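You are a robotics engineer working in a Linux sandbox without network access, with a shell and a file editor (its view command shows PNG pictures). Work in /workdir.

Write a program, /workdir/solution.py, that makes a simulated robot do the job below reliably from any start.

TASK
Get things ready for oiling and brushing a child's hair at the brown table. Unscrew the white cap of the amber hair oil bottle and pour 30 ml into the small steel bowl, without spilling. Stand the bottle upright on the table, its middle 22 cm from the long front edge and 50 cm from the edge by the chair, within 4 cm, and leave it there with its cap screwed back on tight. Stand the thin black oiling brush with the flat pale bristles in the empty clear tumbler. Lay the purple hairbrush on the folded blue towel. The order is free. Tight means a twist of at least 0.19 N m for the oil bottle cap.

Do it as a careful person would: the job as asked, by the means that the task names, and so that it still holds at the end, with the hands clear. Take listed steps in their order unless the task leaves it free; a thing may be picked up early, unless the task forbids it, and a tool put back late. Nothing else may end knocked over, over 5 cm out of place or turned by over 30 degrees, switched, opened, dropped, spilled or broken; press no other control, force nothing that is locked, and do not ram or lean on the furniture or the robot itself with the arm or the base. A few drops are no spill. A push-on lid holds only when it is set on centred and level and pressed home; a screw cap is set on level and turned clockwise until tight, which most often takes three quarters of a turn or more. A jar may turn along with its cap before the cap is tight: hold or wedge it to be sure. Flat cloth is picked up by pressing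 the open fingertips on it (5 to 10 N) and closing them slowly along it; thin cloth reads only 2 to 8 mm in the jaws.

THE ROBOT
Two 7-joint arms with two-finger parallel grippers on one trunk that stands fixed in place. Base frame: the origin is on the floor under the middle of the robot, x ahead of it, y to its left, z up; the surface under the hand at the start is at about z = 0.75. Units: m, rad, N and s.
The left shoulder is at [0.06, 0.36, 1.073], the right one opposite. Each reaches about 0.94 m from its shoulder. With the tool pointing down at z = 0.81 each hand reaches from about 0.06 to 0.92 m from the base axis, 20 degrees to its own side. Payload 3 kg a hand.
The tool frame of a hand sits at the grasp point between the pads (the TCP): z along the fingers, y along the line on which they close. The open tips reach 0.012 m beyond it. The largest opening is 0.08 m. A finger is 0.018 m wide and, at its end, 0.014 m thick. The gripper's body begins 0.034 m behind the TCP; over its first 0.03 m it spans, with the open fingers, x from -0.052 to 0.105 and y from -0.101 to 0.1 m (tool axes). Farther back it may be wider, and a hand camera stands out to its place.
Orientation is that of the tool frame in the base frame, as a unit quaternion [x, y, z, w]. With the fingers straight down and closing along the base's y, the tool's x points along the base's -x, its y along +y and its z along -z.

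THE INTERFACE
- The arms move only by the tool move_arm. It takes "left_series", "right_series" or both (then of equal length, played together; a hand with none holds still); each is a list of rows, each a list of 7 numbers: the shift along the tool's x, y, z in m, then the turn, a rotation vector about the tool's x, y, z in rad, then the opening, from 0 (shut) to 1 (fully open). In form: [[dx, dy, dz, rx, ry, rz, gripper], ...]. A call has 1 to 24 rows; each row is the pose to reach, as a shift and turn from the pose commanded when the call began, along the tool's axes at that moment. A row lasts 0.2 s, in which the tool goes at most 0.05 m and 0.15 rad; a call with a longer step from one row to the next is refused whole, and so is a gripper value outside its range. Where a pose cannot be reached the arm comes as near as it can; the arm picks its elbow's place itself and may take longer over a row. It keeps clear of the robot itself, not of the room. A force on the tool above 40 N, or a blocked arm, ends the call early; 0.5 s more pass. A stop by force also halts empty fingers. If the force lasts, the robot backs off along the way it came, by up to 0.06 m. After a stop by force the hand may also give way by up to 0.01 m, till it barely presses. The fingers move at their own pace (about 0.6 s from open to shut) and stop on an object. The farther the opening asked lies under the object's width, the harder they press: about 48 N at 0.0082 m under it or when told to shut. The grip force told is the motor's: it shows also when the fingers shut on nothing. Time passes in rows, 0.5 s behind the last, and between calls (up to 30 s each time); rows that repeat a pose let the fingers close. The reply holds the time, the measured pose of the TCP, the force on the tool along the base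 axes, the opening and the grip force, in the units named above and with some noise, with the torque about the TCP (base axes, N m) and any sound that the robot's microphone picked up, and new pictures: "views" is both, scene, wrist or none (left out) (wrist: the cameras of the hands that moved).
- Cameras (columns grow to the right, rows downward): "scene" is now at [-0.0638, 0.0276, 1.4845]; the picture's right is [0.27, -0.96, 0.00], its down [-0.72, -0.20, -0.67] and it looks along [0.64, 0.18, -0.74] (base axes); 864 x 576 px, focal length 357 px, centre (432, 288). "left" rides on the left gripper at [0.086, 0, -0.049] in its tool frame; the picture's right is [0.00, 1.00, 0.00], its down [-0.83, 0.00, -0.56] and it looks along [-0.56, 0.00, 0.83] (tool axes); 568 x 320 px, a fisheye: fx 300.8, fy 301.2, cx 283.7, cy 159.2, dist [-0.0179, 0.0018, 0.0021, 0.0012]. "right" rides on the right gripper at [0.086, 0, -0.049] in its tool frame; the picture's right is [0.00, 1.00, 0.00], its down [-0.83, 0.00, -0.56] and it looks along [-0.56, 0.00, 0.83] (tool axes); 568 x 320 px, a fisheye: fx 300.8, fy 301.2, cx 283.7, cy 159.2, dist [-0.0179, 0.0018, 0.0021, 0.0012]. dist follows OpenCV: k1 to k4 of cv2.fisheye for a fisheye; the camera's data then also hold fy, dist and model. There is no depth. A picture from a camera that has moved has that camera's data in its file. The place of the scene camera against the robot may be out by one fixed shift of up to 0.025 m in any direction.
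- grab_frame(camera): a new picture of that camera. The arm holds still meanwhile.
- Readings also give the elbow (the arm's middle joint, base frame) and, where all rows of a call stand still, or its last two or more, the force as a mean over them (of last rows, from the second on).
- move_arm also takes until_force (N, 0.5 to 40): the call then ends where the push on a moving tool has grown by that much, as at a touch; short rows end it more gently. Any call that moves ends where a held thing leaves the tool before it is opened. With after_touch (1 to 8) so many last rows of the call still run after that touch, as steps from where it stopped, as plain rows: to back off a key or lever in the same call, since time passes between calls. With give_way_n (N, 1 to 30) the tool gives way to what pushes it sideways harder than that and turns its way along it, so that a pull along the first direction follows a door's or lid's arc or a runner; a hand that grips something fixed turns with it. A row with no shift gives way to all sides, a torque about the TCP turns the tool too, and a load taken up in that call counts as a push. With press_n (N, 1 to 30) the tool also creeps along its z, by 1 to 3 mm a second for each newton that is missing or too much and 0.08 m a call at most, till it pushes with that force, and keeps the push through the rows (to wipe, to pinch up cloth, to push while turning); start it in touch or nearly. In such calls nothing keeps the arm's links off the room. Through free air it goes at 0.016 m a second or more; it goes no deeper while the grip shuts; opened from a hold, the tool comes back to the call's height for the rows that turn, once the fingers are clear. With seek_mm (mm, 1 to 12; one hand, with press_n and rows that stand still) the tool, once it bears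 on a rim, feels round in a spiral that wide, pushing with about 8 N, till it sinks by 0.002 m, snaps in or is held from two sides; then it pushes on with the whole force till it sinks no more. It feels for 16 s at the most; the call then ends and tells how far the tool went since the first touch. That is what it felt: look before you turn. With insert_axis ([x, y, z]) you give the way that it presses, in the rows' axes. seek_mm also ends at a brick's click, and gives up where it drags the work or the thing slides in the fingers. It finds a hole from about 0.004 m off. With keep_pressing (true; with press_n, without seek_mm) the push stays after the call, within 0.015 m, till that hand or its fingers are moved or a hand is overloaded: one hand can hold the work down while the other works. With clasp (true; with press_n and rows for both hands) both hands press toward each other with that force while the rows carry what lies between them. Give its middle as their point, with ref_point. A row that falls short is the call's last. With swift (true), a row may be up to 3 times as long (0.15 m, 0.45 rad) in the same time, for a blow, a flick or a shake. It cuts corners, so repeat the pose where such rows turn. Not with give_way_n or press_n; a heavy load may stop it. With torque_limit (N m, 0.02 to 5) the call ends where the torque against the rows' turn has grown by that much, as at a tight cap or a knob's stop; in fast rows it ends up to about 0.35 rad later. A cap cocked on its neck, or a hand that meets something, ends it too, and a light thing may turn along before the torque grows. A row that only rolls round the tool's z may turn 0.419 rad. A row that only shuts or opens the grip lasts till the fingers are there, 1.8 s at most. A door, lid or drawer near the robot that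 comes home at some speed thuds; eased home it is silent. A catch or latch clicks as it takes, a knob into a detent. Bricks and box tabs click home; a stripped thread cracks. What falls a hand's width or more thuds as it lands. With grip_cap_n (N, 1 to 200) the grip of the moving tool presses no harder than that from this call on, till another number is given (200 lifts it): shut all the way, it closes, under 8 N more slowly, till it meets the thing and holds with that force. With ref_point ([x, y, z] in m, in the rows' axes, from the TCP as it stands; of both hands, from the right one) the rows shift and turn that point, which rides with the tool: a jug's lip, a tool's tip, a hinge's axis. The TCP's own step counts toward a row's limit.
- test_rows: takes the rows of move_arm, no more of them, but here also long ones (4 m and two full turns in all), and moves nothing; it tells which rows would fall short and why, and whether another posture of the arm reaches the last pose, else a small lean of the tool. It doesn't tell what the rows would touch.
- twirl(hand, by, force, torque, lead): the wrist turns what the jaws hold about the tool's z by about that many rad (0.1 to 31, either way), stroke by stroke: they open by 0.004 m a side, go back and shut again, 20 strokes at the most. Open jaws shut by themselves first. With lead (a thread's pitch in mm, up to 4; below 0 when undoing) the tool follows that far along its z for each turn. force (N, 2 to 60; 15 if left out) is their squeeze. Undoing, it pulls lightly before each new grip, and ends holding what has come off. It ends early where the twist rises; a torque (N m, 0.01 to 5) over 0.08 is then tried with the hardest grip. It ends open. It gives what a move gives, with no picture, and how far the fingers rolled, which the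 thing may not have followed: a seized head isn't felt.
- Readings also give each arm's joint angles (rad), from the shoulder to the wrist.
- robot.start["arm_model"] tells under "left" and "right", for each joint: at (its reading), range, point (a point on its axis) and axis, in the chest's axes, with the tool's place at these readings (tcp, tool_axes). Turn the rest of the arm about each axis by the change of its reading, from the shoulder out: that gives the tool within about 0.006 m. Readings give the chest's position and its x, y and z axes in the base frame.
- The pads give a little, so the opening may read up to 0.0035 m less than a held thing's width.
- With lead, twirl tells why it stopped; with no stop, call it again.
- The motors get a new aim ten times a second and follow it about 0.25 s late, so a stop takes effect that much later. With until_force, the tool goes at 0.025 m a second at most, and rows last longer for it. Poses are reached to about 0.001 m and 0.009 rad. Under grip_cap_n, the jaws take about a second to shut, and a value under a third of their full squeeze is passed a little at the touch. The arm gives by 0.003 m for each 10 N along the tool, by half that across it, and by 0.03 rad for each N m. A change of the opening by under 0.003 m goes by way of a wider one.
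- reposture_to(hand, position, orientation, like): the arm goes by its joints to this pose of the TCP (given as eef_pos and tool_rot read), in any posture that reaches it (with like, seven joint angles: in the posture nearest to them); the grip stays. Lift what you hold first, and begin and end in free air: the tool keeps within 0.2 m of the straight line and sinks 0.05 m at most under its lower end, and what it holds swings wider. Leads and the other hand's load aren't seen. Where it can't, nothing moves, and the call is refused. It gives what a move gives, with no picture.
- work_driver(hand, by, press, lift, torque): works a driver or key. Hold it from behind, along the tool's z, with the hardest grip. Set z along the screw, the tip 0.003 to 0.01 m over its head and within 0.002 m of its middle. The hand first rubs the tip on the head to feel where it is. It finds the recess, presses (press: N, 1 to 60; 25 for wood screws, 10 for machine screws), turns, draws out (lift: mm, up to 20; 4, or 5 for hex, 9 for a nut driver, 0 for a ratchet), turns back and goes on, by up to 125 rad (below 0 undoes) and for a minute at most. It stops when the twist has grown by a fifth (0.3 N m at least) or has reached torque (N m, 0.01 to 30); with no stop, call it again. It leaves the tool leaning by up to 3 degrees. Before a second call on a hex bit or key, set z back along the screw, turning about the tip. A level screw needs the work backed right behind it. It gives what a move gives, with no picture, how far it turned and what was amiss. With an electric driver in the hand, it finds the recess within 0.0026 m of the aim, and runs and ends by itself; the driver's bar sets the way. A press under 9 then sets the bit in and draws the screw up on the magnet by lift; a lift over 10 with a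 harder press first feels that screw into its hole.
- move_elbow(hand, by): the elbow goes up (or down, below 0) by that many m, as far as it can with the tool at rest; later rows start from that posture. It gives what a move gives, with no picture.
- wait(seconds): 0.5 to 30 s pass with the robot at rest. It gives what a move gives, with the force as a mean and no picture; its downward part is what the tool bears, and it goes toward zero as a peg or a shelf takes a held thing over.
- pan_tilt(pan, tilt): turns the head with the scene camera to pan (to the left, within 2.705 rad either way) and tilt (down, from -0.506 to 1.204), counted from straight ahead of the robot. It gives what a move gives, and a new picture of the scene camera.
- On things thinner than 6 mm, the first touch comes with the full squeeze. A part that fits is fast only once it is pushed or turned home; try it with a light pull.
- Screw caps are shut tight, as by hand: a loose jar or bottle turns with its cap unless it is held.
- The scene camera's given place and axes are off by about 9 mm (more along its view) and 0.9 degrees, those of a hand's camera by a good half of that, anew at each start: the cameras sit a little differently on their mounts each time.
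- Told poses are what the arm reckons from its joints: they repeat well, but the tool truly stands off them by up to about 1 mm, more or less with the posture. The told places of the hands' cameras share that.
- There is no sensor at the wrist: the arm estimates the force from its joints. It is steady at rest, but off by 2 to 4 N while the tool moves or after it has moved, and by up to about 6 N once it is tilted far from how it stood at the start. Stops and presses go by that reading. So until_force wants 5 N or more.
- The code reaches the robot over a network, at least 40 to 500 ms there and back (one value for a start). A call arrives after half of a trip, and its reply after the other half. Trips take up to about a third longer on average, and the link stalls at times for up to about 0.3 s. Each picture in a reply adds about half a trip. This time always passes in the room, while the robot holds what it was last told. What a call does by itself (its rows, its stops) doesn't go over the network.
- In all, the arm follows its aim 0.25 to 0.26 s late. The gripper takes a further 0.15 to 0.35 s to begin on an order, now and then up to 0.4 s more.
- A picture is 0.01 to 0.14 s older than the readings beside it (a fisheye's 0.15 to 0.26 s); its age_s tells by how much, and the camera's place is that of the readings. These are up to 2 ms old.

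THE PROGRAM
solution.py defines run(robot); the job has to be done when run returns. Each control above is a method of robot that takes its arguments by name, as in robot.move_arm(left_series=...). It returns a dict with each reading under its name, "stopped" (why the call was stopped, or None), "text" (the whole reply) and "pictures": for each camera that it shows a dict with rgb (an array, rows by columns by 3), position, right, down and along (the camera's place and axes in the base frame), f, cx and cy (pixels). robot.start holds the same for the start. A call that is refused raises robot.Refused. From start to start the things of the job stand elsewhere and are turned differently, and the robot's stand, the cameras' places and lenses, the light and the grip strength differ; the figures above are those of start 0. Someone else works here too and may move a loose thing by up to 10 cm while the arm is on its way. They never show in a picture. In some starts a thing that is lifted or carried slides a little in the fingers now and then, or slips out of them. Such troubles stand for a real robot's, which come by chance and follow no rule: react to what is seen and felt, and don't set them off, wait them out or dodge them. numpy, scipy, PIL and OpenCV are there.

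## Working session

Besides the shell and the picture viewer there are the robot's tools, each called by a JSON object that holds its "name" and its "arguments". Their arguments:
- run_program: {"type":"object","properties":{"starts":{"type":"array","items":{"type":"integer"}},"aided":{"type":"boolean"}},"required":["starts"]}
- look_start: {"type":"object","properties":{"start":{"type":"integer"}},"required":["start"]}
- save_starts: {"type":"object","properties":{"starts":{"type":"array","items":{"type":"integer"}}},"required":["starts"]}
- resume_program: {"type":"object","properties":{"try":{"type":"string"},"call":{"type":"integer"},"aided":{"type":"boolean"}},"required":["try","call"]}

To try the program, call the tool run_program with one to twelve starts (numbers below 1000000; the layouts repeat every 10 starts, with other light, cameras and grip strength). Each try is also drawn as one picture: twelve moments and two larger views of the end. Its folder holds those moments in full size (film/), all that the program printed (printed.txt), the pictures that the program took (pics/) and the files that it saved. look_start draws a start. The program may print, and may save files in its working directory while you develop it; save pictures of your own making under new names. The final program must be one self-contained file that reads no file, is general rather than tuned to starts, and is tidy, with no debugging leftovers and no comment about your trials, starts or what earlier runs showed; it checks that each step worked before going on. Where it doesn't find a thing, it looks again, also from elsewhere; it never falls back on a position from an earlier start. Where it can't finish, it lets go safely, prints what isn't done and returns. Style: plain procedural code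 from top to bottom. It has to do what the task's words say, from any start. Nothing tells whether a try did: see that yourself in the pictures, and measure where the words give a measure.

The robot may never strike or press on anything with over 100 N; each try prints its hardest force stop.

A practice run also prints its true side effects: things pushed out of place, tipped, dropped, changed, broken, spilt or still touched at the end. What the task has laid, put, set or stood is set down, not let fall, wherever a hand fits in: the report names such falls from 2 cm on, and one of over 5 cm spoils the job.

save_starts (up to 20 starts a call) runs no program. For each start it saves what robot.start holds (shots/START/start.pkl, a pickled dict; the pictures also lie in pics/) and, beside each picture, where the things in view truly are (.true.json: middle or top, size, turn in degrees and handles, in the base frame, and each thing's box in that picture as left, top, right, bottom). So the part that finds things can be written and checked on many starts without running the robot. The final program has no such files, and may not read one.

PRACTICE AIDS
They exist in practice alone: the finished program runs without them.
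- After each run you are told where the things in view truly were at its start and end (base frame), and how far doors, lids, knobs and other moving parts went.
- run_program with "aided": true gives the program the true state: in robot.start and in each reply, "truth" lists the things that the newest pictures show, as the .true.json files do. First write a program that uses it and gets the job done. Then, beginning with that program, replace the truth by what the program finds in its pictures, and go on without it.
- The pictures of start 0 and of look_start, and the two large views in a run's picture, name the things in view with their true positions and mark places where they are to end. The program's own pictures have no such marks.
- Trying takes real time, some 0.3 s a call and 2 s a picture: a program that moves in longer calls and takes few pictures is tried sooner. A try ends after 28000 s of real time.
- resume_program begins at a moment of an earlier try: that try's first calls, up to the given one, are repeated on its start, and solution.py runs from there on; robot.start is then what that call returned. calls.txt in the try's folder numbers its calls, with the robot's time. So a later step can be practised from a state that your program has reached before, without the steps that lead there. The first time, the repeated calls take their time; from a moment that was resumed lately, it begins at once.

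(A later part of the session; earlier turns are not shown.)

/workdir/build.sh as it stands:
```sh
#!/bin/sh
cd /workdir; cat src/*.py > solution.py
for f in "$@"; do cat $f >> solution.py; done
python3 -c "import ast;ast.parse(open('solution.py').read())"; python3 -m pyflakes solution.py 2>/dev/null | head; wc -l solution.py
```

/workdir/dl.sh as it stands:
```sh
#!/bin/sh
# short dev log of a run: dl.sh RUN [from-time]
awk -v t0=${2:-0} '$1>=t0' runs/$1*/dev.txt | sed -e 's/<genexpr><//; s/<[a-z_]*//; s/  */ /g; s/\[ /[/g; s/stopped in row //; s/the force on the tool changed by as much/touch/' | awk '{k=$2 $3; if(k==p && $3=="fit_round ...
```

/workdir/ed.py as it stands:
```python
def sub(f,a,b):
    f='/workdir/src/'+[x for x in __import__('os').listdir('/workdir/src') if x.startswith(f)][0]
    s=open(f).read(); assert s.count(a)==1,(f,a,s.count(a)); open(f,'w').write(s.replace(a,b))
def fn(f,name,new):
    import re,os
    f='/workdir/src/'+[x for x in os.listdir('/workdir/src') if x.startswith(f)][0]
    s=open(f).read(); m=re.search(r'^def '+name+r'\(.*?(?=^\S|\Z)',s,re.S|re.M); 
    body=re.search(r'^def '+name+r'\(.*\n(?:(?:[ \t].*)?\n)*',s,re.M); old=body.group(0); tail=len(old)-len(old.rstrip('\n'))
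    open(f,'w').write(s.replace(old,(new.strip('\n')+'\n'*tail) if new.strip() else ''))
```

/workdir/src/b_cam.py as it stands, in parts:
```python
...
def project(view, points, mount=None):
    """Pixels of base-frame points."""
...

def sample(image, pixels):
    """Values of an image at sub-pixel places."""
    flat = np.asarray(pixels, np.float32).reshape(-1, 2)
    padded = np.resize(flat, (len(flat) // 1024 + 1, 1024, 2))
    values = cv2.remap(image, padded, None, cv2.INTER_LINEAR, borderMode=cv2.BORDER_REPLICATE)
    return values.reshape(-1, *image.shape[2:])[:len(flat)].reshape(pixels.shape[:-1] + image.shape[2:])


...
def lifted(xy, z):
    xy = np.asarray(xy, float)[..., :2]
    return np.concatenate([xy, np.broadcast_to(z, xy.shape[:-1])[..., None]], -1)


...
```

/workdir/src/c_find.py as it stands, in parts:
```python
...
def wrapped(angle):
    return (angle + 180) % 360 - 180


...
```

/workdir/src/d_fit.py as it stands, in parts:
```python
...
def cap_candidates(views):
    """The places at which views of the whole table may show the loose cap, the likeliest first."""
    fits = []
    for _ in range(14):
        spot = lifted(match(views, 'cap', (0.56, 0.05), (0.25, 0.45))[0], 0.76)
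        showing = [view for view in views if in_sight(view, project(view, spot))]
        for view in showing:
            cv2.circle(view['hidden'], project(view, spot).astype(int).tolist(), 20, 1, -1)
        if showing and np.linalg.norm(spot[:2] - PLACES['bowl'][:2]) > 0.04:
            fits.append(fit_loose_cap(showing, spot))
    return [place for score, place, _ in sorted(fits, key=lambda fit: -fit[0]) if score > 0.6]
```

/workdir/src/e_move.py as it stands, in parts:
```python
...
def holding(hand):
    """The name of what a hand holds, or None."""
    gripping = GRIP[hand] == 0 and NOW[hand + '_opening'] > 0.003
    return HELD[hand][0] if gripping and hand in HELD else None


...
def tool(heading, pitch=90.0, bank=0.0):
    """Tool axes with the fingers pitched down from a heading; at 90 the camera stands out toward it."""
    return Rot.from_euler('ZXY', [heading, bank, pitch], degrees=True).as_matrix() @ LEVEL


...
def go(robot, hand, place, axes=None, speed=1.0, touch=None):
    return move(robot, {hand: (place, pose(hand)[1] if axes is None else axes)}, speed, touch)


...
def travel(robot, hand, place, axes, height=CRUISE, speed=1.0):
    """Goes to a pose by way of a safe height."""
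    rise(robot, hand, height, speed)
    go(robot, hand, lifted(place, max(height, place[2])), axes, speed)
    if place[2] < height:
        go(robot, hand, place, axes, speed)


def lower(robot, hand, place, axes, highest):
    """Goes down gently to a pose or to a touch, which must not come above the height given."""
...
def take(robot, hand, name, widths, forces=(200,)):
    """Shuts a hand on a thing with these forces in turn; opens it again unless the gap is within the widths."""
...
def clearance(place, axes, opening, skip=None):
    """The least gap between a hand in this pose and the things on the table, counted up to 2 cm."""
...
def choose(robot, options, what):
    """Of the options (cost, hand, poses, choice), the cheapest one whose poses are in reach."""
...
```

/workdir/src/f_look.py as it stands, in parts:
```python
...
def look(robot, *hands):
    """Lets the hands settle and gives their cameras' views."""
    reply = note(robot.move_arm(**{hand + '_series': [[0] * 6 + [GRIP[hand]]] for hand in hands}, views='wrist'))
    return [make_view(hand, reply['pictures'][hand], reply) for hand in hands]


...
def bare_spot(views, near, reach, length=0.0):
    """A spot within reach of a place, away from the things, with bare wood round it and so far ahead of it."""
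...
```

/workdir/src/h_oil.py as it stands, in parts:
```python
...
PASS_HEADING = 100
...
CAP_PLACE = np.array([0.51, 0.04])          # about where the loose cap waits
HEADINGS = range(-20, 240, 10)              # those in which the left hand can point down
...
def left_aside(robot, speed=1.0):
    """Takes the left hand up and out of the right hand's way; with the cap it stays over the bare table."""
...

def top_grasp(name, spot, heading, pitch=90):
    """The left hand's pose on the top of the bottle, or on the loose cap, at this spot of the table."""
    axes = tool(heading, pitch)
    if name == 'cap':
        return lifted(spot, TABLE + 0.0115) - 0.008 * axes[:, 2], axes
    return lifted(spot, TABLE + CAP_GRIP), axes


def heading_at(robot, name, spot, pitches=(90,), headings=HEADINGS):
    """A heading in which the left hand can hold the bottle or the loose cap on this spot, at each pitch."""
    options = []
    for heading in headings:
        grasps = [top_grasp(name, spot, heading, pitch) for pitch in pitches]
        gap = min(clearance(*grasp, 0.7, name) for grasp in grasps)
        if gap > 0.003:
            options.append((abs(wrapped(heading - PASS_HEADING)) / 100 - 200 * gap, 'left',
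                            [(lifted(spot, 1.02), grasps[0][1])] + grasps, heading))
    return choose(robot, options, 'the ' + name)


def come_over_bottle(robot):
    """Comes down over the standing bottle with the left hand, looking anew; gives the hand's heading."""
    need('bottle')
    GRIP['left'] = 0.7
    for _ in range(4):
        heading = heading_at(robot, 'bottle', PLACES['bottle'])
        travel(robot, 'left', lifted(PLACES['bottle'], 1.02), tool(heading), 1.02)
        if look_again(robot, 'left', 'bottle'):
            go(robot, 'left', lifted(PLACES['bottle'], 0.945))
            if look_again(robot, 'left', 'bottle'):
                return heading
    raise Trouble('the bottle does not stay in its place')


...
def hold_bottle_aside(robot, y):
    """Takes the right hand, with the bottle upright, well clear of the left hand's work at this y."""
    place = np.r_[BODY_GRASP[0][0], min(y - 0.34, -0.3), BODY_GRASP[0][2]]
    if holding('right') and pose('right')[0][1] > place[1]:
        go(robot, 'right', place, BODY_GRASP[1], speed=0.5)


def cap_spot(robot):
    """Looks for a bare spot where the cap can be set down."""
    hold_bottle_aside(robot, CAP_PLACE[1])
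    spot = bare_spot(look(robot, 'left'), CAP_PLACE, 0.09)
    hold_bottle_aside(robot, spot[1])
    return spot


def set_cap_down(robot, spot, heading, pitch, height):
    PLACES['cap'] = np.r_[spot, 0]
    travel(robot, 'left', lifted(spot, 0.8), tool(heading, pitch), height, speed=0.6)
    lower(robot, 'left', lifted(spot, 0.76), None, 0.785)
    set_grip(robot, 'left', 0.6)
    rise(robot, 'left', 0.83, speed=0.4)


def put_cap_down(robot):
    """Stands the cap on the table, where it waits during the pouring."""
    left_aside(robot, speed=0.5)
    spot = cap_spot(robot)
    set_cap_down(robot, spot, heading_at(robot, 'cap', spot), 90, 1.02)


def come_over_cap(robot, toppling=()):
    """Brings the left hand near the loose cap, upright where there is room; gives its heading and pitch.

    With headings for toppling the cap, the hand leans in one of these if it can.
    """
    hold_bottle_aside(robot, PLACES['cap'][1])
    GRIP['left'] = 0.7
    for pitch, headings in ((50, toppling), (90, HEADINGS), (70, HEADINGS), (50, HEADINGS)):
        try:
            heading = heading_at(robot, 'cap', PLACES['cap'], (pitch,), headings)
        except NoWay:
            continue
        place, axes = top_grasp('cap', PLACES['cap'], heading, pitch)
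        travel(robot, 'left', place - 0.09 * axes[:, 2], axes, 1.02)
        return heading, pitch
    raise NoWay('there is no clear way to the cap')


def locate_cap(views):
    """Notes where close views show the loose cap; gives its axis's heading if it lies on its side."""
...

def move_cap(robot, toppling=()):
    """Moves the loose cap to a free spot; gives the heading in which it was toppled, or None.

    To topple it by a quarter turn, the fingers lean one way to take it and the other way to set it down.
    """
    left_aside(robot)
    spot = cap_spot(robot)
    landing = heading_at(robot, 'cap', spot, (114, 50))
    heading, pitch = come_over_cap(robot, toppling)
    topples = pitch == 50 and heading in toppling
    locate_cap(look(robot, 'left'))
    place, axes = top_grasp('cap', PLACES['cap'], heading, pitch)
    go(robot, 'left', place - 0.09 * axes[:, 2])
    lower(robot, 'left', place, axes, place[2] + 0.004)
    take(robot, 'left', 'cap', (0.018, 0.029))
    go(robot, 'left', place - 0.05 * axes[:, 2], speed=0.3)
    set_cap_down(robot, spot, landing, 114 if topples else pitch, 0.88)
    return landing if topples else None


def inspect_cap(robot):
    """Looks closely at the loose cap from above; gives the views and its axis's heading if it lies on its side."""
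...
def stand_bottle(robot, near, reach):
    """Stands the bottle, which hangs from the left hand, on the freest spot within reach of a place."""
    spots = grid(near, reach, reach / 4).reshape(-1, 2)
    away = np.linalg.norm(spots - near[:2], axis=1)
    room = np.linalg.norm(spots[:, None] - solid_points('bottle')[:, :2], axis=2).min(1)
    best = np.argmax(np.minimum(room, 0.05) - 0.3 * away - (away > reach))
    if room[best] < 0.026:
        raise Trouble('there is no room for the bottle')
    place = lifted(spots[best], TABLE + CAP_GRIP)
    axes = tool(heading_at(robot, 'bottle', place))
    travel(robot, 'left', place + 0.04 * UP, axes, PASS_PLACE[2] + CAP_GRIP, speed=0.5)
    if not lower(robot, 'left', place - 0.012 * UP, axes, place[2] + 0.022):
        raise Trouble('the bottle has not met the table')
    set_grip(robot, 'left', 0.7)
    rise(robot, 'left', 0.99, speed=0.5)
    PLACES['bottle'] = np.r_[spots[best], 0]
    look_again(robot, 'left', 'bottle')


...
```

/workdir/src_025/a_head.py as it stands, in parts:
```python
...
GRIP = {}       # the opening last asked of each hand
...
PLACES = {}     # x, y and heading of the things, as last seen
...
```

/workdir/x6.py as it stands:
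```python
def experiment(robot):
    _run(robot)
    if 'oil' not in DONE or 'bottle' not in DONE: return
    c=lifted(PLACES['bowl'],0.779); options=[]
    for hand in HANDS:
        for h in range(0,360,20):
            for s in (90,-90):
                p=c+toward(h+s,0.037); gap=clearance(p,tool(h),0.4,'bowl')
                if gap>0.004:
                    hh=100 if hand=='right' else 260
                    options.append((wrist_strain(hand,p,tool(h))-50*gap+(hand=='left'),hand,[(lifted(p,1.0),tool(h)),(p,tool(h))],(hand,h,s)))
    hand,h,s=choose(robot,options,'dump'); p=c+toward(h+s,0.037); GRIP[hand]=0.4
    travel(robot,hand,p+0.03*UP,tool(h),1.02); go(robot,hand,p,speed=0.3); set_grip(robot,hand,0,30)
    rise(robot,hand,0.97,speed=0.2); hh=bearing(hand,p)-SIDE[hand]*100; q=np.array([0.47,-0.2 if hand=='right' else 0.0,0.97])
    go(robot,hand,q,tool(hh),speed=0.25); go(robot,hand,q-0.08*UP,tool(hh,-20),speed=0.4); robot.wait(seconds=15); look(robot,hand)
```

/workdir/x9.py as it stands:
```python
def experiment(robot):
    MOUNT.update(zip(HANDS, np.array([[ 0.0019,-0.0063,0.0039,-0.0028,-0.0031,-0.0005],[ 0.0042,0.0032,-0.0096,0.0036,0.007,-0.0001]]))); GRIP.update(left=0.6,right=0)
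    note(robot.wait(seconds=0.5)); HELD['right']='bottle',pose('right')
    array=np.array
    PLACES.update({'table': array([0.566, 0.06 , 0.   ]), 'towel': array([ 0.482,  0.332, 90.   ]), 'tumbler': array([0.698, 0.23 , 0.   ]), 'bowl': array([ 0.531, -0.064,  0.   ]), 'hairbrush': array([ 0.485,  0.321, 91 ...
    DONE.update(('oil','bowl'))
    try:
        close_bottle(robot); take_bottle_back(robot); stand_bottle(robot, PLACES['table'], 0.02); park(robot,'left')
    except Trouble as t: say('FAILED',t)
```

```bash
cd /workdir; python3 - <<'E'
from ed import *
fn('h','heading_at','''def way_to(robot, name, spot, ways=((90, HEADINGS),)):
    """The heading and pitch in which the left hand can hold the bottle or the loose cap on this spot.

    The ways (pitch, headings) come in the order of preference.
    """
    options = []
    for rank, (pitch, headings) in enumerate(ways):
        for heading in headings:
            place, axes = top_grasp(name, spot, heading, pitch)
            gap = clearance(place, axes, 0.7, name)
            if gap > 0.003:
                cost = 10 * rank + abs(wrapped(heading - PASS_HEADING)) / 100 - 200 * gap
                options.append((cost, 'left', [(lifted(spot, 1.02), axes), (place, axes)], (heading, pitch)))
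    return choose(robot, options, 'the ' + name)
''')
sub('h',"def top_grasp(name, spot, heading, pitch=90):","def top_grasp(name, spot, heading, pitch):")
sub('h',"heading = heading_at(robot, 'bottle', PLACES['bottle'])","heading, _ = way_to(robot, 'bottle', PLACES['bottle'])")
sub('h',"set_cap_down(robot, spot, heading_at(robot, 'cap', spot), 90, 1.02)","set_cap_down(robot, spot, *way_to(robot, 'cap', spot), 1.02)")
sub('h',"tool(heading_at(robot, 'bottle', place))","tool(*way_to(robot, 'bottle', place))")
fn('h','come_over_cap','''def come_over_cap(robot, toppling=()):
    """Brings the left hand near the loose cap, upright where there is room; gives its heading and pitch.

    With headings for toppling the cap, the hand leans in one of these if it can.
    """
    hold_bottle_aside(robot, PLACES['cap'][1])
    GRIP['left'] = 0.7
    ways = (50, toppling), (90, toppling), (90, HEADINGS), (70, HEADINGS), (50, HEADINGS)
    heading, pitch = way_to(robot, 'cap', PLACES['cap'], ways)
    place, axes = top_grasp('cap', PLACES['cap'], heading, pitch)
    travel(robot, 'left', place - 0.09 * axes[:, 2], axes, 1.02)
    return heading, pitch
''')
fn('h','move_cap','''def move_cap(robot, toppling=()):
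    """Moves the loose cap to a free spot; gives the heading in which it is to be toppled further, or None.

    To topple it by a quarter turn, the fingers lean one way to take it and the other way to set it down.
    """
    left_aside(robot)
    spot = cap_spot(robot)
    heading, pitch = come_over_cap(robot, toppling)
    locate_cap(look(robot, 'left'))
    place, axes = top_grasp('cap', PLACES['cap'], heading, pitch)
    if pitch == 50 and heading in toppling:
        pitch = 114
    roomy = [way for way in range(30, 240, 10) if clearance(*top_grasp('cap', spot, way, 50), 0.7, 'cap') > 0.006]
    landing, _ = way_to(robot, 'cap', spot, ((pitch, roomy), (pitch, HEADINGS)))
    go(robot, 'left', place - 0.09 * axes[:, 2])
    lower(robot, 'left', place, axes, place[2] + 0.004)
    take(robot, 'left', 'cap', (0.018, 0.029))
    go(robot, 'left', place - 0.05 * axes[:, 2], speed=0.3)
    set_cap_down(robot, spot, landing, pitch, 0.93)
    return landing if heading in toppling else None
''')
fn('h','cap_spot','''def cap_spot(robot):
    """Looks for a spot, bare but for the cap itself, where the cap can be set down."""
    hold_bottle_aside(robot, CAP_PLACE[1])
    views = look(robot, 'left')
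    if not holding('left'):
        mark(views[0], 'wood', lifted(PLACES['cap'], 0.76))
    spot = bare_spot(views, CAP_PLACE, 0.09)
    hold_bottle_aside(robot, spot[1])
    return spot
''')
sub('d',"""            cv2.circle(view['hidden'], project(view, spot).astype(int).tolist(), 20, 1, -1)
""","""            mark(view, 'hidden', spot)
""")
sub('b',"""def sample(image, pixels):""",'''def mark(view, kind, point):
    """Fills one of a view's maps in a small disc round a base-frame point."""
    cv2.circle(view[kind], project(view, point).astype(int).tolist(), 20, 1, -1)


def sample(image, pixels):''')
E
grep -n heading_at src/*; ./build.sh devlog.py x9.py
```

```text
1753 solution.py
```

{"name": "resume_program", "arguments": {"try": "025_start19", "call": 216, "aided": true}}

```text
start 19: the program ran to its end; ended at 716 s after 172 calls; force stops 0; side effects: none; picture: runs/028_start19/film.png
truly, at the start (base frame, m): hair oil bottle middle [0.581, 0.13, 0.811], turned -36.0 degrees; steel oil bowl middle [0.53, -0.07, 0.769], turned -90.0 degrees; table front strip top [0.478, 0.19, 0.75], turned -90.0 degrees; oiling brush middle [0.41, -0.18, 0.754], turned -177.0 degrees; tumbler middle [0.699, 0.231, 0.796], turned 17.0 degrees; hairbrush middle [0.392, 0.032, 0.77], turned 81.0 degrees; folded hand towel middle [0.49, 0.33, 0.777], turned -90.0 degrees; hair band middle [0.725, -0.153, 0.752]; oil bottle cap middle [0.581, 0.13, 0.869], turned -36.0 degrees; hair piece middle [0.66, -0.275, 0.753], its own corners [[0.641, -0.135, 0.753], [0.621, -0.375, 0.753], [0.693, -0.415, 0.753], [0.679, -0.135, 0.753]], 100% lying open; pin box lid middle [0.828, -0.158, 0.774], turned to -0.0 degrees (shut 0.0, open 115.0); pin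 box middle [0.828, -0.157, 0.76], turned -34.0 degrees; talc bottle cap middle [0.972, -0.153, 0.889], turned -36.0 degrees; section clip jaw middle [0.82, -0.29, 0.758], turned to -0.0 degrees (shut 0.0, open 26.0); dressing comb middle [0.72, -0.028, 0.752], turned -20.0 degrees; section clip middle [0.82, -0.285, 0.751], turned -86.0 degrees
truly, at the end (base frame, m): hair oil bottle middle [0.566, 0.059, 0.811], turned -156.0 degrees; steel oil bowl middle [0.53, -0.07, 0.769], turned -90.0 degrees; table front strip top [0.478, 0.19, 0.75], turned -90.0 degrees; oiling brush middle [0.707, 0.209, 0.832], turned 111.0 degrees; tumbler middle [0.699, 0.231, 0.796], turned 17.0 degrees; hairbrush middle [0.486, 0.318, 0.825], turned 91.0 degrees; folded hand towel middle [0.49, 0.33, 0.777], turned -90.0 degrees; folded notice middle [0.674, 0.493, 0.765], its own corners [[0.59, 0.458, 0.75], [0.61, 0.442, 0.807], [0.711, 0.566, 0.807], [0.691, 0.582, 0.75]], 53% lying open; hair piece middle [0.66, -0.275, 0.753], its own corners [[0.641, -0.135, 0.753], [0.621, -0.375, 0.753], [0.693, -0.415, 0.753], [0.679, -0.135, 0.753]], 100% lying open; charging plug middle [0.674, 0.295, 0.753], turned 141.0 degrees; oil bottle cap middle [0.566, 0.059, 0.869], turned -176.0 degrees
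truly, parts that move: pin box lid turns from 0 (shut) to 115 (open) degrees: -0 at the start, -0 to -0 on the way, -0 at the end; section clip jaw turns from 0 (shut) to 26 (open) degrees: -0 at the start, -0 to -0 on the way, -0 at the end; orange hair clip jaw turns from 0 (shut) to 26 (open) degrees: -0 at the start, -0 to -0 on the way, -0 at the end; card wallet flap turns from 0 (shut) to 170 (open) degrees: -0 at the start, -0 to -0 on the way, -0 at the end; radio tuning knob turns from 0 (shut) to 270 (open) degrees: 0 at the start, 0 to 0 on the way, 0 at the end
```

```bash
cd /workdir; W=150 ./dl.sh 028_start19 480 | grep -v "fit_loose_cap cap_cand\|set_grip" | head -70
```

```text
 482.0 #9 fit_loose_cap locate_cap 1.00 [0.477 0.096 0. ] None err [-3. 3.] 72 
 490.6 #11 fit_loose_cap locate_cap 0.94 [0.478 0.095 0. ] None err [-2. 2.] 72 
 496.2 #12 bare_spot cap_spot [0.48 0.09] 
 496.2 #12 choose way_to the cap (100, 50) of 114 
 502.6 #13 fit_loose_cap locate_cap 1.00 [0.479 0.095 0. ] None err [-1. 2.] 72 
 502.6 #13 choose way_to the cap (140, 114) of 19 
 510.0 #13 lower move_cap False z 0.7682 aim 0.7676 
 526.5 STOP lower 15 (left hand): the force on the tool changed by as muc [] [0.4801, 0.0898, 0.7723] [0.4893, -0.3402, 0.9466]
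 526.5 #13 lower set_cap_down True z 0.7723 aim 0.7600 
 529.6 #13 choose way_to the cap (140, 90) of 68 
 535.6 #14 fit_loose_cap locate_cap 0.99 [0.472 0.095 0. ] 140 err [-2. 3.] -49 
 544.2 #16 fit_loose_cap locate_cap 0.93 [0.472 0.094 0. ] 140 err [-2. 2.] -49 
 549.9 #17 bare_spot cap_spot [0.48 0.09] 
 549.9 #17 choose way_to the cap (140, 50) of 71 
 555.7 #18 fit_loose_cap locate_cap 0.87 [0.472 0.094 0. ] 140 err [-2. 2.] -49 
 555.7 #18 choose way_to the cap (140, 114) of 19 
 563.3 #18 lower move_cap False z 0.7673 aim 0.7676 
 578.8 STOP lower 16 (left hand): the force on the tool changed by as muc [] [0.4796, 0.0902, 0.7702] [0.4893, -0.3402, 0.9466]
 578.8 #18 lower set_cap_down True z 0.7702 aim 0.7600 
 582.0 #18 choose way_to the cap (140, 90) of 68 
 588.4 #19 fit_loose_cap locate_cap 1.00 [0.472 0.095 0. ] None err [-1. 2.] -134 
 596.9 #21 fit_loose_cap locate_cap 0.96 [0.472 0.094 0. ] None err [-1. 1.] -134 
 596.9 #21 fit_round fetch_cap [0.4719 0.0939 0.7608] tilt [0. 0.] q 0.91 err [-1.1 0.9 -0.2] 
 603.6 #21 lower grip_top False z 0.7648 aim 0.7648 
 613.9 #22 fit_round cap_slide [0.5087 0.04 1.0873] tilt [0. 0.] q 0.52 err [-0.3 2. 0.3] 
 613.9 #22 cap_slide screw_cap_on -0.0004 
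 628.8 #24 fit_round fit_bottle [0.4905 -0.0204 1.0349] tilt [-0.1 -0.3] q 0.62 err [-0.5 0.6 -1.1] 
 635.9 STOP lower 17 (left hand): the force on the tool changed by as muc [] [0.4911, -0.0202, 1.0404] [0.4891, -0.0161, 0.946]
 635.9 #24 lower screw_cap_on True z 1.0404 aim 1.0345 
 662.4 STOP screw_cap_on the twist at the wrist rose to the torque asked for ['rolled: 4.712'] [0.4909, -0.0211, 1.037] [0.4891, -0.0161, 0.9458]
 674.3 #26 fit_round fit_bottle [0.4902 -0.0203 1.033 ] tilt [-0.3 0.1] q 0.50 err [-0.8 1.7 -1. ] 
 680.9 #26 lower grip_top False z 1.0378 aim 1.0370 
 695.0 #26 choose way_to the bottle (100, 90) of 26 
 705.5 STOP lower 23 (left hand): the force on the tool changed by as muc [] [0.5664, 0.0604, 0.8723] [0.4501, -0.4199, 1.1]
 705.5 #26 lower stand_bottle True z 0.8723 aim 0.8610 
 710.0 #27 match look_again bottle [0.565 0.064 0. ] 0.96 err [-1. 5.] 156 
 716.1 END {'oil', 'cap', 'bowl'}
```

```bash
cd /workdir; ./build.sh devlog.py x6.py
```

```text
1759 solution.py
```

{"name": "run_program", "arguments": {"starts": [20,21,22,23,27,28], "aided": true}}

```text
start 20: the program ran to its end; ended at 530 s after 301 calls; force stops 0; side effects: oil/cap is still touched; picture: runs/029_start20/film.png
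truly, at the start (base frame, m): hair oil bottle middle [0.518, 0.017, 0.811], turned -152.0 degrees; steel oil bowl middle [0.397, -0.187, 0.769], turned -57.0 degrees; table front strip top [0.478, 0.14, 0.75], turned -90.0 degrees; oiling brush middle [0.539, -0.136, 0.754], turned 122.0 degrees; tumbler middle [0.677, 0.048, 0.796], turned -132.0 degrees; hairbrush middle [0.431, 0.0, 0.77], turned -90.0 degrees; folded hand towel middle [0.453, 0.392, 0.777], turned 86.0 degrees; oil bottle cap middle [0.518, 0.017, 0.869], turned -152.0 degrees; charging plug middle [0.674, 0.245, 0.753], turned 141.0 degrees; folded notice middle [0.674, 0.443, 0.765], its own corners [[0.59, 0.408, 0.75], [0.61, 0.392, 0.807], [0.711, 0.516, 0.807], [0.691, 0.532, 0.75]], 53% lying open; phone middle [0.746, 0.352, 0.754], turned 141.0 degrees; hair band middle [0.725, -0.203, 0.752]; hair piece middle [0.66, -0.325, 0.753], its own corners [[0.641, -0.185, 0.753], [0.621, -0.425, 0.753], [0.693, -0.465, 0.753], [0.679, -0.185, 0.753]], 100% lying open
truly, at the end (base frame, m): hair oil bottle middle [0.491, -0.022, 0.975], turned 149.0 degrees; steel oil bowl middle [0.397, -0.187, 0.769], turned -57.0 degrees; table front strip top [0.478, 0.14, 0.75], turned -90.0 degrees; oiling brush middle [0.676, 0.071, 0.832], turned -86.0 degrees; tumbler middle [0.677, 0.048, 0.796], turned -132.0 degrees; hairbrush middle [0.431, 0.0, 0.77], turned -90.0 degrees; folded hand towel middle [0.453, 0.392, 0.777], turned 86.0 degrees; oil bottle cap middle [0.49, -0.022, 1.033], turned 61.0 degrees; dressing comb middle [0.72, -0.078, 0.752], turned -20.0 degrees; orange hair clip jaw middle [0.789, -0.037, 0.758], turned to -0.0 degrees (shut 0.0, open 26.0); hair band middle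 [0.725, -0.203, 0.752]; orange hair clip middle [0.788, -0.035, 0.751], turned -61.0 degrees; hair piece middle [0.66, -0.325, 0.753], its own corners [[0.641, -0.185, 0.753], [0.621, -0.425, 0.753], [0.693, -0.465, 0.753], [0.679, -0.185, 0.753]], 100% lying open; charging plug middle [0.674, 0.245, 0.753], turned 141.0 degrees
truly, parts that move: pin box lid turns from 0 (shut) to 115 (open) degrees: -0 at the start, -0 to -0 on the way, -0 at the end; section clip jaw turns from 0 (shut) to 26 (open) degrees: -0 at the start, -0 to -0 on the way, -0 at the end; orange hair clip jaw turns from 0 (shut) to 26 (open) degrees: -0 at the start, -0 to -0 on the way, -0 at the end; card wallet flap turns from 0 (shut) to 170 (open) degrees: -0 at the start, -0 to -0 on the way, -0 at the end; radio tuning knob turns from 0 (shut) to 270 (open) degrees: 0 at the start, 0 to 0 on the way, 0 at the end; right arm of the glasses turns from 0 (shut) to 78 (open) degrees: -0 at the start, -0 to -0 on the way, -0 at the end; radio volume knob turns from 0 (shut) to 270 (open) degrees: 0 at the start, 0 to 0 on the way, 0 at the end
Not done: the hairbrush is not on the towel; the bottle is not on its place

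start 21: the program crashed; ended at 568 s after 270 calls; force stops 0; side effects: oil bowl tipped; spilled 31 ml or g; oil bowl was pushed out of place; oil bowl is still touched; something was spilt; picture: runs/029_start21/film.png
truly, at the start (base frame, m): hair oil bottle middle [0.511, -0.009, 0.811], turned -91.0 degrees; steel oil bowl middle [0.499, -0.317, 0.769], turned 163.0 degrees; table front strip top [0.428, 0.14, 0.75], turned -90.0 degrees; oiling brush middle [0.377, -0.275, 0.754], turned 94.0 degrees; tumbler middle [0.707, 0.116, 0.799], turned 169.0 degrees; hairbrush middle [0.363, 0.013, 0.77], turned 91.0 degrees; folded hand towel middle [0.402, 0.295, 0.777], turned 103.0 degrees; oil bottle cap middle [0.511, -0.009, 0.869], turned -91.0 degrees; charging plug middle [0.624, 0.245, 0.753], turned 141.0 degrees; hair band middle [0.675, -0.203, 0.752]; hair piece middle [0.61, -0.325, 0.753], its own corners [[0.591, -0.185, 0.753], [0.571, -0.425, 0.753], [0.643, -0.465, 0.753], [0.629, -0.185, 0.753]], 100% lying open; phone middle [0.696, 0.352, 0.754], turned 141.0 degrees; dressing comb middle [0.67, -0.078, 0.752], turned -20.0 degrees; folded notice middle [0.624, 0.443, 0.765], its own corners [[0.54, 0.408, 0.75], [0.56, 0.392, 0.807], [0.661, 0.516, 0.807], [0.641, 0.532, 0.75]], 53% lying open; pin box lid middle [0.778, -0.208, 0.774], turned to -0.0 degrees (shut 0.0, open 115.0); pin box middle [0.778, -0.207, 0.76], turned -34.0 degrees
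truly, at the end (base frame, m): hair oil bottle middle [0.52, 0.012, 0.811], turned -88.0 degrees; steel oil bowl middle [0.434, -0.198, 0.912], turned 15.0 degrees; table front strip top [0.428, 0.14, 0.75], turned -90.0 degrees; oiling brush middle [0.703, 0.142, 0.833], turned -82.0 degrees; tumbler middle [0.707, 0.116, 0.799], turned 169.0 degrees; hairbrush middle [0.41, 0.282, 0.825], turned 103.0 degrees; folded hand towel middle [0.402, 0.295, 0.777], turned 103.0 degrees; oil bottle cap middle [0.52, 0.012, 0.869], turned -179.0 degrees; hair piece middle [0.61, -0.325, 0.753], its own corners [[0.591, -0.185, 0.753], [0.571, -0.425, 0.753], [0.643, -0.465, 0.753], [0.629, -0.185, 0.753]], 100% lying open; hair band middle [0.675, -0.203, 0.752]; dressing comb middle [0.67, -0.078, 0.752], turned -20.0 degrees; pin box lid middle [0.778, -0.208, 0.774], turned to -0.0 degrees (shut 0.0, open 115.0); pin box middle [0.778, -0.207, 0.76], turned -34.0 degrees; orange hair clip jaw middle [0.739, -0.037, 0.758], turned to -0.0 degrees (shut 0.0, open 26.0); orange hair clip middle [0.738, -0.035, 0.751], turned -61.0 degrees; hair band middle [0.795, -0.139, 0.752]
truly, parts that move: pin box lid turns from 0 (shut) to 115 (open) degrees: -0 at the start, -0 to -0 on the way, -0 at the end; section clip jaw turns from 0 (shut) to 26 (open) degrees: -0 at the start, -0 to -0 on the way, -0 at the end; card wallet flap turns from 0 (shut) to 170 (open) degrees: -0 at the start, -0 to -0 on the way, -0 at the end; orange hair clip jaw turns from 0 (shut) to 26 (open) degrees: -0 at the start, -0 to -0 on the way, -0 at the end; trinket box lid turns from 0 (shut) to 105 (open) degrees: -0 at the start, -0 to -0 on the way, -0 at the end; radio tuning knob turns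 from 0 (shut) to 270 (open) degrees: 0 at the start, 0 to 0 on the way, 0 at the end; radio volume knob turns from 0 (shut) to 270 (open) degrees: 0 at the start, 0 to 0 on the way, 0 at the end
All done.
Traceback (most recent call last):
  File "solution.py", line 1738, in run
    try: (globals().get('experiment') or _run)(robot)
         ~~~~~~~~~~~~~~~~~~~~~~~~~~~~~~~~~~~~~^^^^^^^
  File "solution.py", line 1759, in experiment
    go(robot,hand,q,tool(hh),speed=0.25); go(robot,hand,q-0.08*UP,tool(hh,-20),speed=0.4); robot.wait(seconds=15); look(robot,hand)
                                          ~~^^^^^^^^^^^^^^^^^^^^^^^^^^^^^^^^^^^^^^^^^^^^^
  File "solution.py", line 754, in go
    return move(robot, {hand: (place, pose(hand)[1] if axes is None else axes)}, speed, touch)
  File "solution.py", line 739, in move
    check_hands()
    ~~~~~~~~~~~^^
  File "solution.py", line 668, in check_hands
    raise Trouble(f'the {name} has slipped out of the {hand} hand')
<run_path>.Trouble: the bottle has slipped out of the right hand

start 22: the program ran to its end; ended at 722 s after 356 calls; force stops 0; side effects: oil bowl tipped; spilled 30 ml or g; oil bowl was pushed out of place; oil bowl is still touched; something was spilt; picture: runs/029_start22/film.png
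truly, at the start (base frame, m): hair oil bottle middle [0.479, 0.001, 0.811], turned 0.0 degrees; steel oil bowl middle [0.371, -0.232, 0.769], turned 168.0 degrees; table front strip top [0.428, 0.09, 0.75], turned -90.0 degrees; oiling brush middle [0.447, -0.378, 0.754], turned 172.0 degrees; tumbler middle [0.753, 0.027, 0.796], turned -13.0 degrees; hairbrush middle [0.381, -0.05, 0.77], turned -90.0 degrees; folded hand towel middle [0.393, 0.339, 0.777], turned 88.0 degrees; oil bottle cap middle [0.479, 0.001, 0.869], turned 0.0 degrees; charging plug middle [0.624, 0.195, 0.753], turned 141.0 degrees; hair piece middle [0.61, -0.375, 0.753], its own corners [[0.591, -0.235, 0.753], [0.571, -0.475, 0.753], [0.643, -0.515, 0.753], [0.629, -0.235, 0.753]], 100% lying open; phone middle [0.696, 0.302, 0.754], turned 141.0 degrees; hair band middle [0.675, -0.253, 0.752]; folded notice middle [0.624, 0.393, 0.765], its own corners [[0.54, 0.358, 0.75], [0.56, 0.342, 0.807], [0.661, 0.466, 0.807], [0.641, 0.482, 0.75]], 53% lying open; charging cable middle [0.801, 0.077, 0.762]; dressing comb middle [0.67, -0.128, 0.752], turned -20.0 degrees; card wallet flap middle [0.947, 0.119, 0.869], turned to -0.0 degrees (shut 0.0, open 170.0)
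truly, at the end (base frame, m): hair oil bottle middle [0.519, -0.039, 0.811], turned -2.0 degrees; steel oil bowl middle [0.494, -0.172, 0.894], turned 29.0 degrees; table front strip top [0.428, 0.09, 0.75], turned -90.0 degrees; oiling brush middle [0.753, 0.05, 0.832], turned -90.0 degrees; tumbler middle [0.753, 0.027, 0.796], turned -13.0 degrees; hairbrush middle [0.397, 0.34, 0.825], turned -92.0 degrees; folded hand towel middle [0.393, 0.339, 0.777], turned 88.0 degrees; oil bottle cap middle [0.519, -0.039, 0.869], turned -95.0 degrees; dressing comb middle [0.67, -0.128, 0.752], turned -20.0 degrees; hair piece middle [0.61, -0.375, 0.753], its own corners [[0.591, -0.235, 0.753], [0.571, -0.475, 0.753], [0.643, -0.515, 0.753], [0.629, -0.235, 0.753]], 100% lying open; orange hair clip jaw middle [0.739, -0.087, 0.758], turned to -0.0 degrees (shut 0.0, open 26.0); pin box lid middle [0.778, -0.258, 0.774], turned to -0.0 degrees (shut 0.0, open 115.0); pin box middle [0.778, -0.257, 0.76], turned -34.0 degrees; hair band middle [0.795, -0.189, 0.752]; folded notice middle [0.624, 0.393, 0.765], its own corners [[0.54, 0.358, 0.75], [0.56, 0.342, 0.807], [0.661, 0.466, 0.807], [0.641, 0.482, 0.75]], 53% lying open; section clip middle [0.77, -0.385, 0.751], turned -86.0 degrees
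truly, parts that move: card wallet flap turns from 0 (shut) to 170 (open) degrees: -0 at the start, -0 to -0 on the way, -0 at the end; pin box lid turns from 0 (shut) to 115 (open) degrees: -0 at the start, -0 to -0 on the way, -0 at the end; orange hair clip jaw turns from 0 (shut) to 26 (open) degrees: -0 at the start, -0 to -0 on the way, -0 at the end; section clip jaw turns from 0 (shut) to 26 (open) degrees: -0 at the start, -0 to -0 on the way, -0 at the end; trinket box lid turns from 0 (shut) to 105 (open) degrees: -0 at the start, -0 to -0 on the way, -0 at the end; radio tuning knob turns from 0 (shut) to 270 (open) degrees: 0 at the start, 0 to 0 on the way, 0 at the end; sticker booklet cover turns from 0 (shut) to 180 (open) degrees: -0 at the start, -0 to -0 on the way, -0 at the end; radio volume knob turns from 0 (shut) to 270 (open) degrees: 0 at the start, 0 to 0 on the way, 0 at the end
All done.

start 23: the program ran to its end; ended at 668 s after 379 calls; force stops 0; side effects: oil bowl tipped; spilled 32 ml or g; oil bowl was pushed out of place; oil bowl is still touched; something was spilt; picture: runs/029_start23/film.png
truly, at the start (base frame, m): hair oil bottle middle [0.576, 0.044, 0.811], turned 103.0 degrees; steel oil bowl middle [0.549, -0.13, 0.769], turned 165.0 degrees; table front strip top [0.478, 0.09, 0.75], turned -90.0 degrees; oiling brush middle [0.409, -0.309, 0.754], turned 35.0 degrees; tumbler middle [0.78, 0.08, 0.798], turned -133.0 degrees; hairbrush middle [0.431, -0.05, 0.77], turned -90.0 degrees; folded hand towel middle [0.476, 0.184, 0.777], turned -2.0 degrees; oil bottle cap middle [0.576, 0.044, 0.869], turned 103.0 degrees; hair piece middle [0.66, -0.375, 0.753], its own corners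 [[0.641, -0.235, 0.753], [0.621, -0.475, 0.753], [0.693, -0.515, 0.753], [0.679, -0.235, 0.753]], 100% lying open; hair band middle [0.725, -0.253, 0.752]; charging plug middle [0.674, 0.195, 0.753], turned 141.0 degrees; pin box lid middle [0.828, -0.258, 0.774], turned to -0.0 degrees (shut 0.0, open 115.0); section clip jaw middle [0.82, -0.39, 0.758], turned to -0.0 degrees (shut 0.0, open 26.0); dressing comb middle [0.72, -0.128, 0.752], turned -20.0 degrees; pin box middle [0.828, -0.257, 0.76], turned -34.0 degrees; section clip middle [0.82, -0.385, 0.751], turned -86.0 degrees
truly, at the end (base frame, m): hair oil bottle middle [0.57, -0.039, 0.811], turned 99.0 degrees; steel oil bowl middle [0.434, -0.211, 0.894], turned 32.0 degrees; table front strip top [0.478, 0.09, 0.75], turned -90.0 degrees; oiling brush middle [0.779, 0.105, 0.833], turned -86.0 degrees; tumbler middle [0.78, 0.08, 0.798], turned -133.0 degrees; hairbrush middle [0.473, 0.201, 0.825], turned -1.0 degrees; folded hand towel middle [0.476, 0.184, 0.777], turned -2.0 degrees; oil bottle cap middle [0.57, -0.039, 0.869], turned 10.0 degrees; hair band middle [0.725, -0.253, 0.752]; hair piece middle [0.66, -0.375, 0.753], its own corners [[0.641, -0.235, 0.753], [0.621, -0.475, 0.753], [0.693, -0.515, 0.753], [0.679, -0.235, 0.753]], 100% lying open; dressing comb middle [0.72, -0.128, 0.752], turned -20.0 degrees; orange hair clip jaw middle [0.789, -0.087, 0.758], turned to -0.0 degrees (shut 0.0, open 26.0); orange hair clip middle [0.788, -0.085, 0.751], turned -61.0 degrees; pin box lid middle [0.828, -0.258, 0.774], turned to -0.0 degrees (shut 0.0, open 115.0); pin box middle [0.828, -0.257, 0.76], turned -34.0 degrees; hair band middle [0.845, -0.189, 0.752]
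truly, parts that move: pin box lid turns from 0 (shut) to 115 (open) degrees: -0 at the start, -0 to -0 on the way, -0 at the end; section clip jaw turns from 0 (shut) to 26 (open) degrees: -0 at the start, -0 to -0 on the way, -0 at the end; orange hair clip jaw turns from 0 (shut) to 26 (open) degrees: -0 at the start, -0 to -0 on the way, -0 at the end; card wallet flap turns from 0 (shut) to 170 (open) degrees: -0 at the start, -0 to -0 on the way, -0 at the end; radio tuning knob turns from 0 (shut) to 270 (open) degrees: 0 at the start, 0 to 0 on the way, 0 at the end; trinket box lid turns from 0 (shut) to 105 (open) degrees: -0 at the start, -0 to -0 on the way, -0 at the end; sticker booklet cover turns from 0 (shut) to 180 (open) degrees: -0 at the start, -0 to -0 on the way, -0 at the end; radio volume knob turns from 0 (shut) to 270 (open) degrees: 0 at the start, 0 to 0 on the way, 0 at the end
All done.

start 27: the program ran to its end; ended at 532 s after 296 calls; force stops 0; side effects: oil bowl tipped; spilled 30 ml or g; oil bowl was pushed out of place; oil bowl is still touched; something was spilt; picture: runs/029_start27/film.png
truly, at the start (base frame, m): hair oil bottle middle [0.511, -0.007, 0.811], turned -112.0 degrees; steel oil bowl middle [0.36, -0.246, 0.769], turned -1.0 degrees; table front strip top [0.428, 0.09, 0.75], turned -90.0 degrees; oiling brush middle [0.45, -0.351, 0.754], turned 90.0 degrees; tumbler middle [0.67, 0.103, 0.796], turned -100.0 degrees; hairbrush middle [0.381, -0.05, 0.77], turned -90.0 degrees; folded hand towel middle [0.391, 0.3, 0.777], turned 3.0 degrees; hair piece middle [0.61, -0.375, 0.753], its own corners [[0.591, -0.235, 0.753], [0.571, -0.475, 0.753], [0.643, -0.515, 0.753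], [0.629, -0.235, 0.753]], 100% lying open; hair band middle [0.675, -0.252, 0.752]; oil bottle cap middle [0.511, -0.007, 0.869], turned -112.0 degrees; pin box lid middle [0.778, -0.257, 0.774], turned to -0.0 degrees (shut 0.0, open 115.0); pin box middle [0.778, -0.257, 0.76], turned -33.0 degrees; dressing comb middle [0.67, -0.128, 0.752], turned -19.0 degrees; section clip jaw middle [0.77, -0.39, 0.758], turned to -0.0 degrees (shut 0.0, open 26.0); section clip middle [0.77, -0.385, 0.751], turned -86.0 degrees; talc bottle cap middle [0.922, -0.253, 0.889], turned -35.0 degrees
truly, at the end (base frame, m): hair oil bottle middle [0.518, -0.041, 0.811], turned -92.0 degrees; steel oil bowl middle [0.495, -0.173, 0.895], turned -156.0 degrees; table front strip top [0.428, 0.09, 0.75], turned -90.0 degrees; oiling brush middle [0.667, 0.126, 0.832], turned -81.0 degrees; tumbler middle [0.67, 0.103, 0.796], turned -100.0 degrees; hairbrush middle [0.4, 0.295, 0.825], turned 5.0 degrees; folded hand towel middle [0.391, 0.3, 0.777], turned 3.0 degrees; oil bottle cap middle [0.518, -0.041, 0.869], turned -178.0 degrees; hair band middle [0.675, -0.252, 0.752]; dressing comb middle [0.67, -0.128, 0.752], turned -19.0 degrees; hair piece middle [0.61, -0.375, 0.753], its own corners [[0.591, -0.235, 0.753], [0.571, -0.475, 0.753], [0.643, -0.515, 0.753], [0.629, -0.235, 0.753]], 100% lying open; orange hair clip jaw middle [0.739, -0.087, 0.758], turned to -0.0 degrees (shut 0.0, open 26.0); orange hair clip middle [0.738, -0.085, 0.751], turned -61.0 degrees; pin box lid middle [0.778, -0.257, 0.774], turned to -0.0 degrees (shut 0.0, open 115.0); pin box middle [0.778, -0.257, 0.76], turned -33.0 degrees; hair band middle [0.795, -0.189, 0.752]
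truly, parts that move: pin box lid turns from 0 (shut) to 115 (open) degrees: -0 at the start, -0 to -0 on the way, -0 at the end; section clip jaw turns from 0 (shut) to 26 (open) degrees: -0 at the start, -0 to -0 on the way, -0 at the end; orange hair clip jaw turns from 0 (shut) to 26 (open) degrees: -0 at the start, -0 to -0 on the way, -0 at the end; card wallet flap turns from 0 (shut) to 170 (open) degrees: -0 at the start, -0 to -0 on the way, -0 at the end; trinket box lid turns from 0 (shut) to 105 (open) degrees: -0 at the start, -0 to -0 on the way, -0 at the end; radio tuning knob turns from 0 (shut) to 270 (open) degrees: 0 at the start, 0 to 0 on the way, 0 at the end; sticker booklet cover turns from 0 (shut) to 180 (open) degrees: -0 at the start, -0 to -0 on the way, -0 at the end; radio volume knob turns from 0 (shut) to 270 (open) degrees: 0 at the start, 0 to 0 on the way, 0 at the end
All done.

start 28: the program ran to its end; ended at 527 s after 291 calls; force stops 0; side effects: oil bowl tipped; spilled 29 ml or g; oil bowl was pushed out of place; oil bowl is still touched; something was spilt; picture: runs/029_start28/film.png
truly, at the start (base frame, m): hair oil bottle middle [0.537, -0.007, 0.811], turned -4.0 degrees; steel oil bowl middle [0.331, -0.27, 0.769], turned 73.0 degrees; table front strip top [0.428, 0.14, 0.75], turned -90.0 degrees; oiling brush middle [0.498, -0.328, 0.754], turned 67.0 degrees; tumbler middle [0.716, 0.161, 0.796], turned 5.0 degrees; hairbrush middle [0.384, -0.011, 0.77], turned -77.0 degrees; folded hand towel middle [0.402, 0.279, 0.777], turned 66.0 degrees; oil bottle cap middle [0.537, -0.007, 0.869], turned -4.0 degrees; hair piece middle [0.61, -0.325, 0.753], its own corners [[0.591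, -0.185, 0.753], [0.571, -0.425, 0.753], [0.643, -0.465, 0.753], [0.629, -0.185, 0.753]], 100% lying open; hair band middle [0.675, -0.203, 0.752]; charging plug middle [0.624, 0.245, 0.753], turned 141.0 degrees; pin box lid middle [0.778, -0.208, 0.774], turned to -0.0 degrees (shut 0.0, open 115.0); talc bottle cap middle [0.922, -0.203, 0.889], turned -36.0 degrees; pin box middle [0.778, -0.207, 0.76], turned -34.0 degrees; section clip jaw middle [0.77, -0.34, 0.758], turned to -0.0 degrees (shut 0.0, open 26.0); section clip middle [0.77, -0.335, 0.751], turned -86.0 degrees
truly, at the end (base frame, m): hair oil bottle middle [0.521, 0.011, 0.811], turned -4.0 degrees; steel oil bowl middle [0.497, -0.175, 0.894], turned 99.0 degrees; table front strip top [0.428, 0.14, 0.75], turned -90.0 degrees; oiling brush middle [0.711, 0.183, 0.832], turned -79.0 degrees; tumbler middle [0.716, 0.161, 0.796], turned 5.0 degrees; hairbrush middle [0.412, 0.288, 0.825], turned -114.0 degrees; folded hand towel middle [0.402, 0.279, 0.777], turned 66.0 degrees; oil bottle cap middle [0.521, 0.011, 0.869], turned -93.0 degrees; hair piece middle [0.61, -0.325, 0.753], its own corners [[0.591, -0.185, 0.753], [0.571, -0.425, 0.753], [0.643, -0.465, 0.753], [0.629, -0.185, 0.753]], 100% lying open; hair band middle [0.675, -0.203, 0.752]; dressing comb middle [0.67, -0.078, 0.752], turned -20.0 degrees; pin box lid middle [0.778, -0.208, 0.774], turned to -0.0 degrees (shut 0.0, open 115.0); pin box middle [0.778, -0.207, 0.76], turned -34.0 degrees; orange hair clip jaw middle [0.739, -0.037, 0.758], turned to -0.0 degrees (shut 0.0, open 26.0); orange hair clip middle [0.738, -0.035, 0.751], turned -61.0 degrees; section clip jaw middle [0.77, -0.34, 0.758], turned to -0.0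 degrees (shut 0.0, open 26.0)
truly, parts that move: pin box lid turns from 0 (shut) to 115 (open) degrees: -0 at the start, -0 to -0 on the way, -0 at the end; section clip jaw turns from 0 (shut) to 26 (open) degrees: -0 at the start, -0 to -0 on the way, -0 at the end; card wallet flap turns from 0 (shut) to 170 (open) degrees: -0 at the start, -0 to -0 on the way, -0 at the end; orange hair clip jaw turns from 0 (shut) to 26 (open) degrees: -0 at the start, -0 to -0 on the way, -0 at the end; trinket box lid turns from 0 (shut) to 105 (open) degrees: -0 at the start, -0 to -0 on the way, -0 at the end; radio tuning knob turns from 0 (shut) to 270 (open) degrees: 0 at the start, 0 to 0 on the way, 0 at the end; radio volume knob turns from 0 (shut) to 270 (open) degrees: 0 at the start, 0 to 0 on the way, 0 at the end; sticker booklet cover turns from 0 (shut) to 180 (open) degrees: -0 at the start, -0 to -0 on the way, -0 at the end
All done.
```

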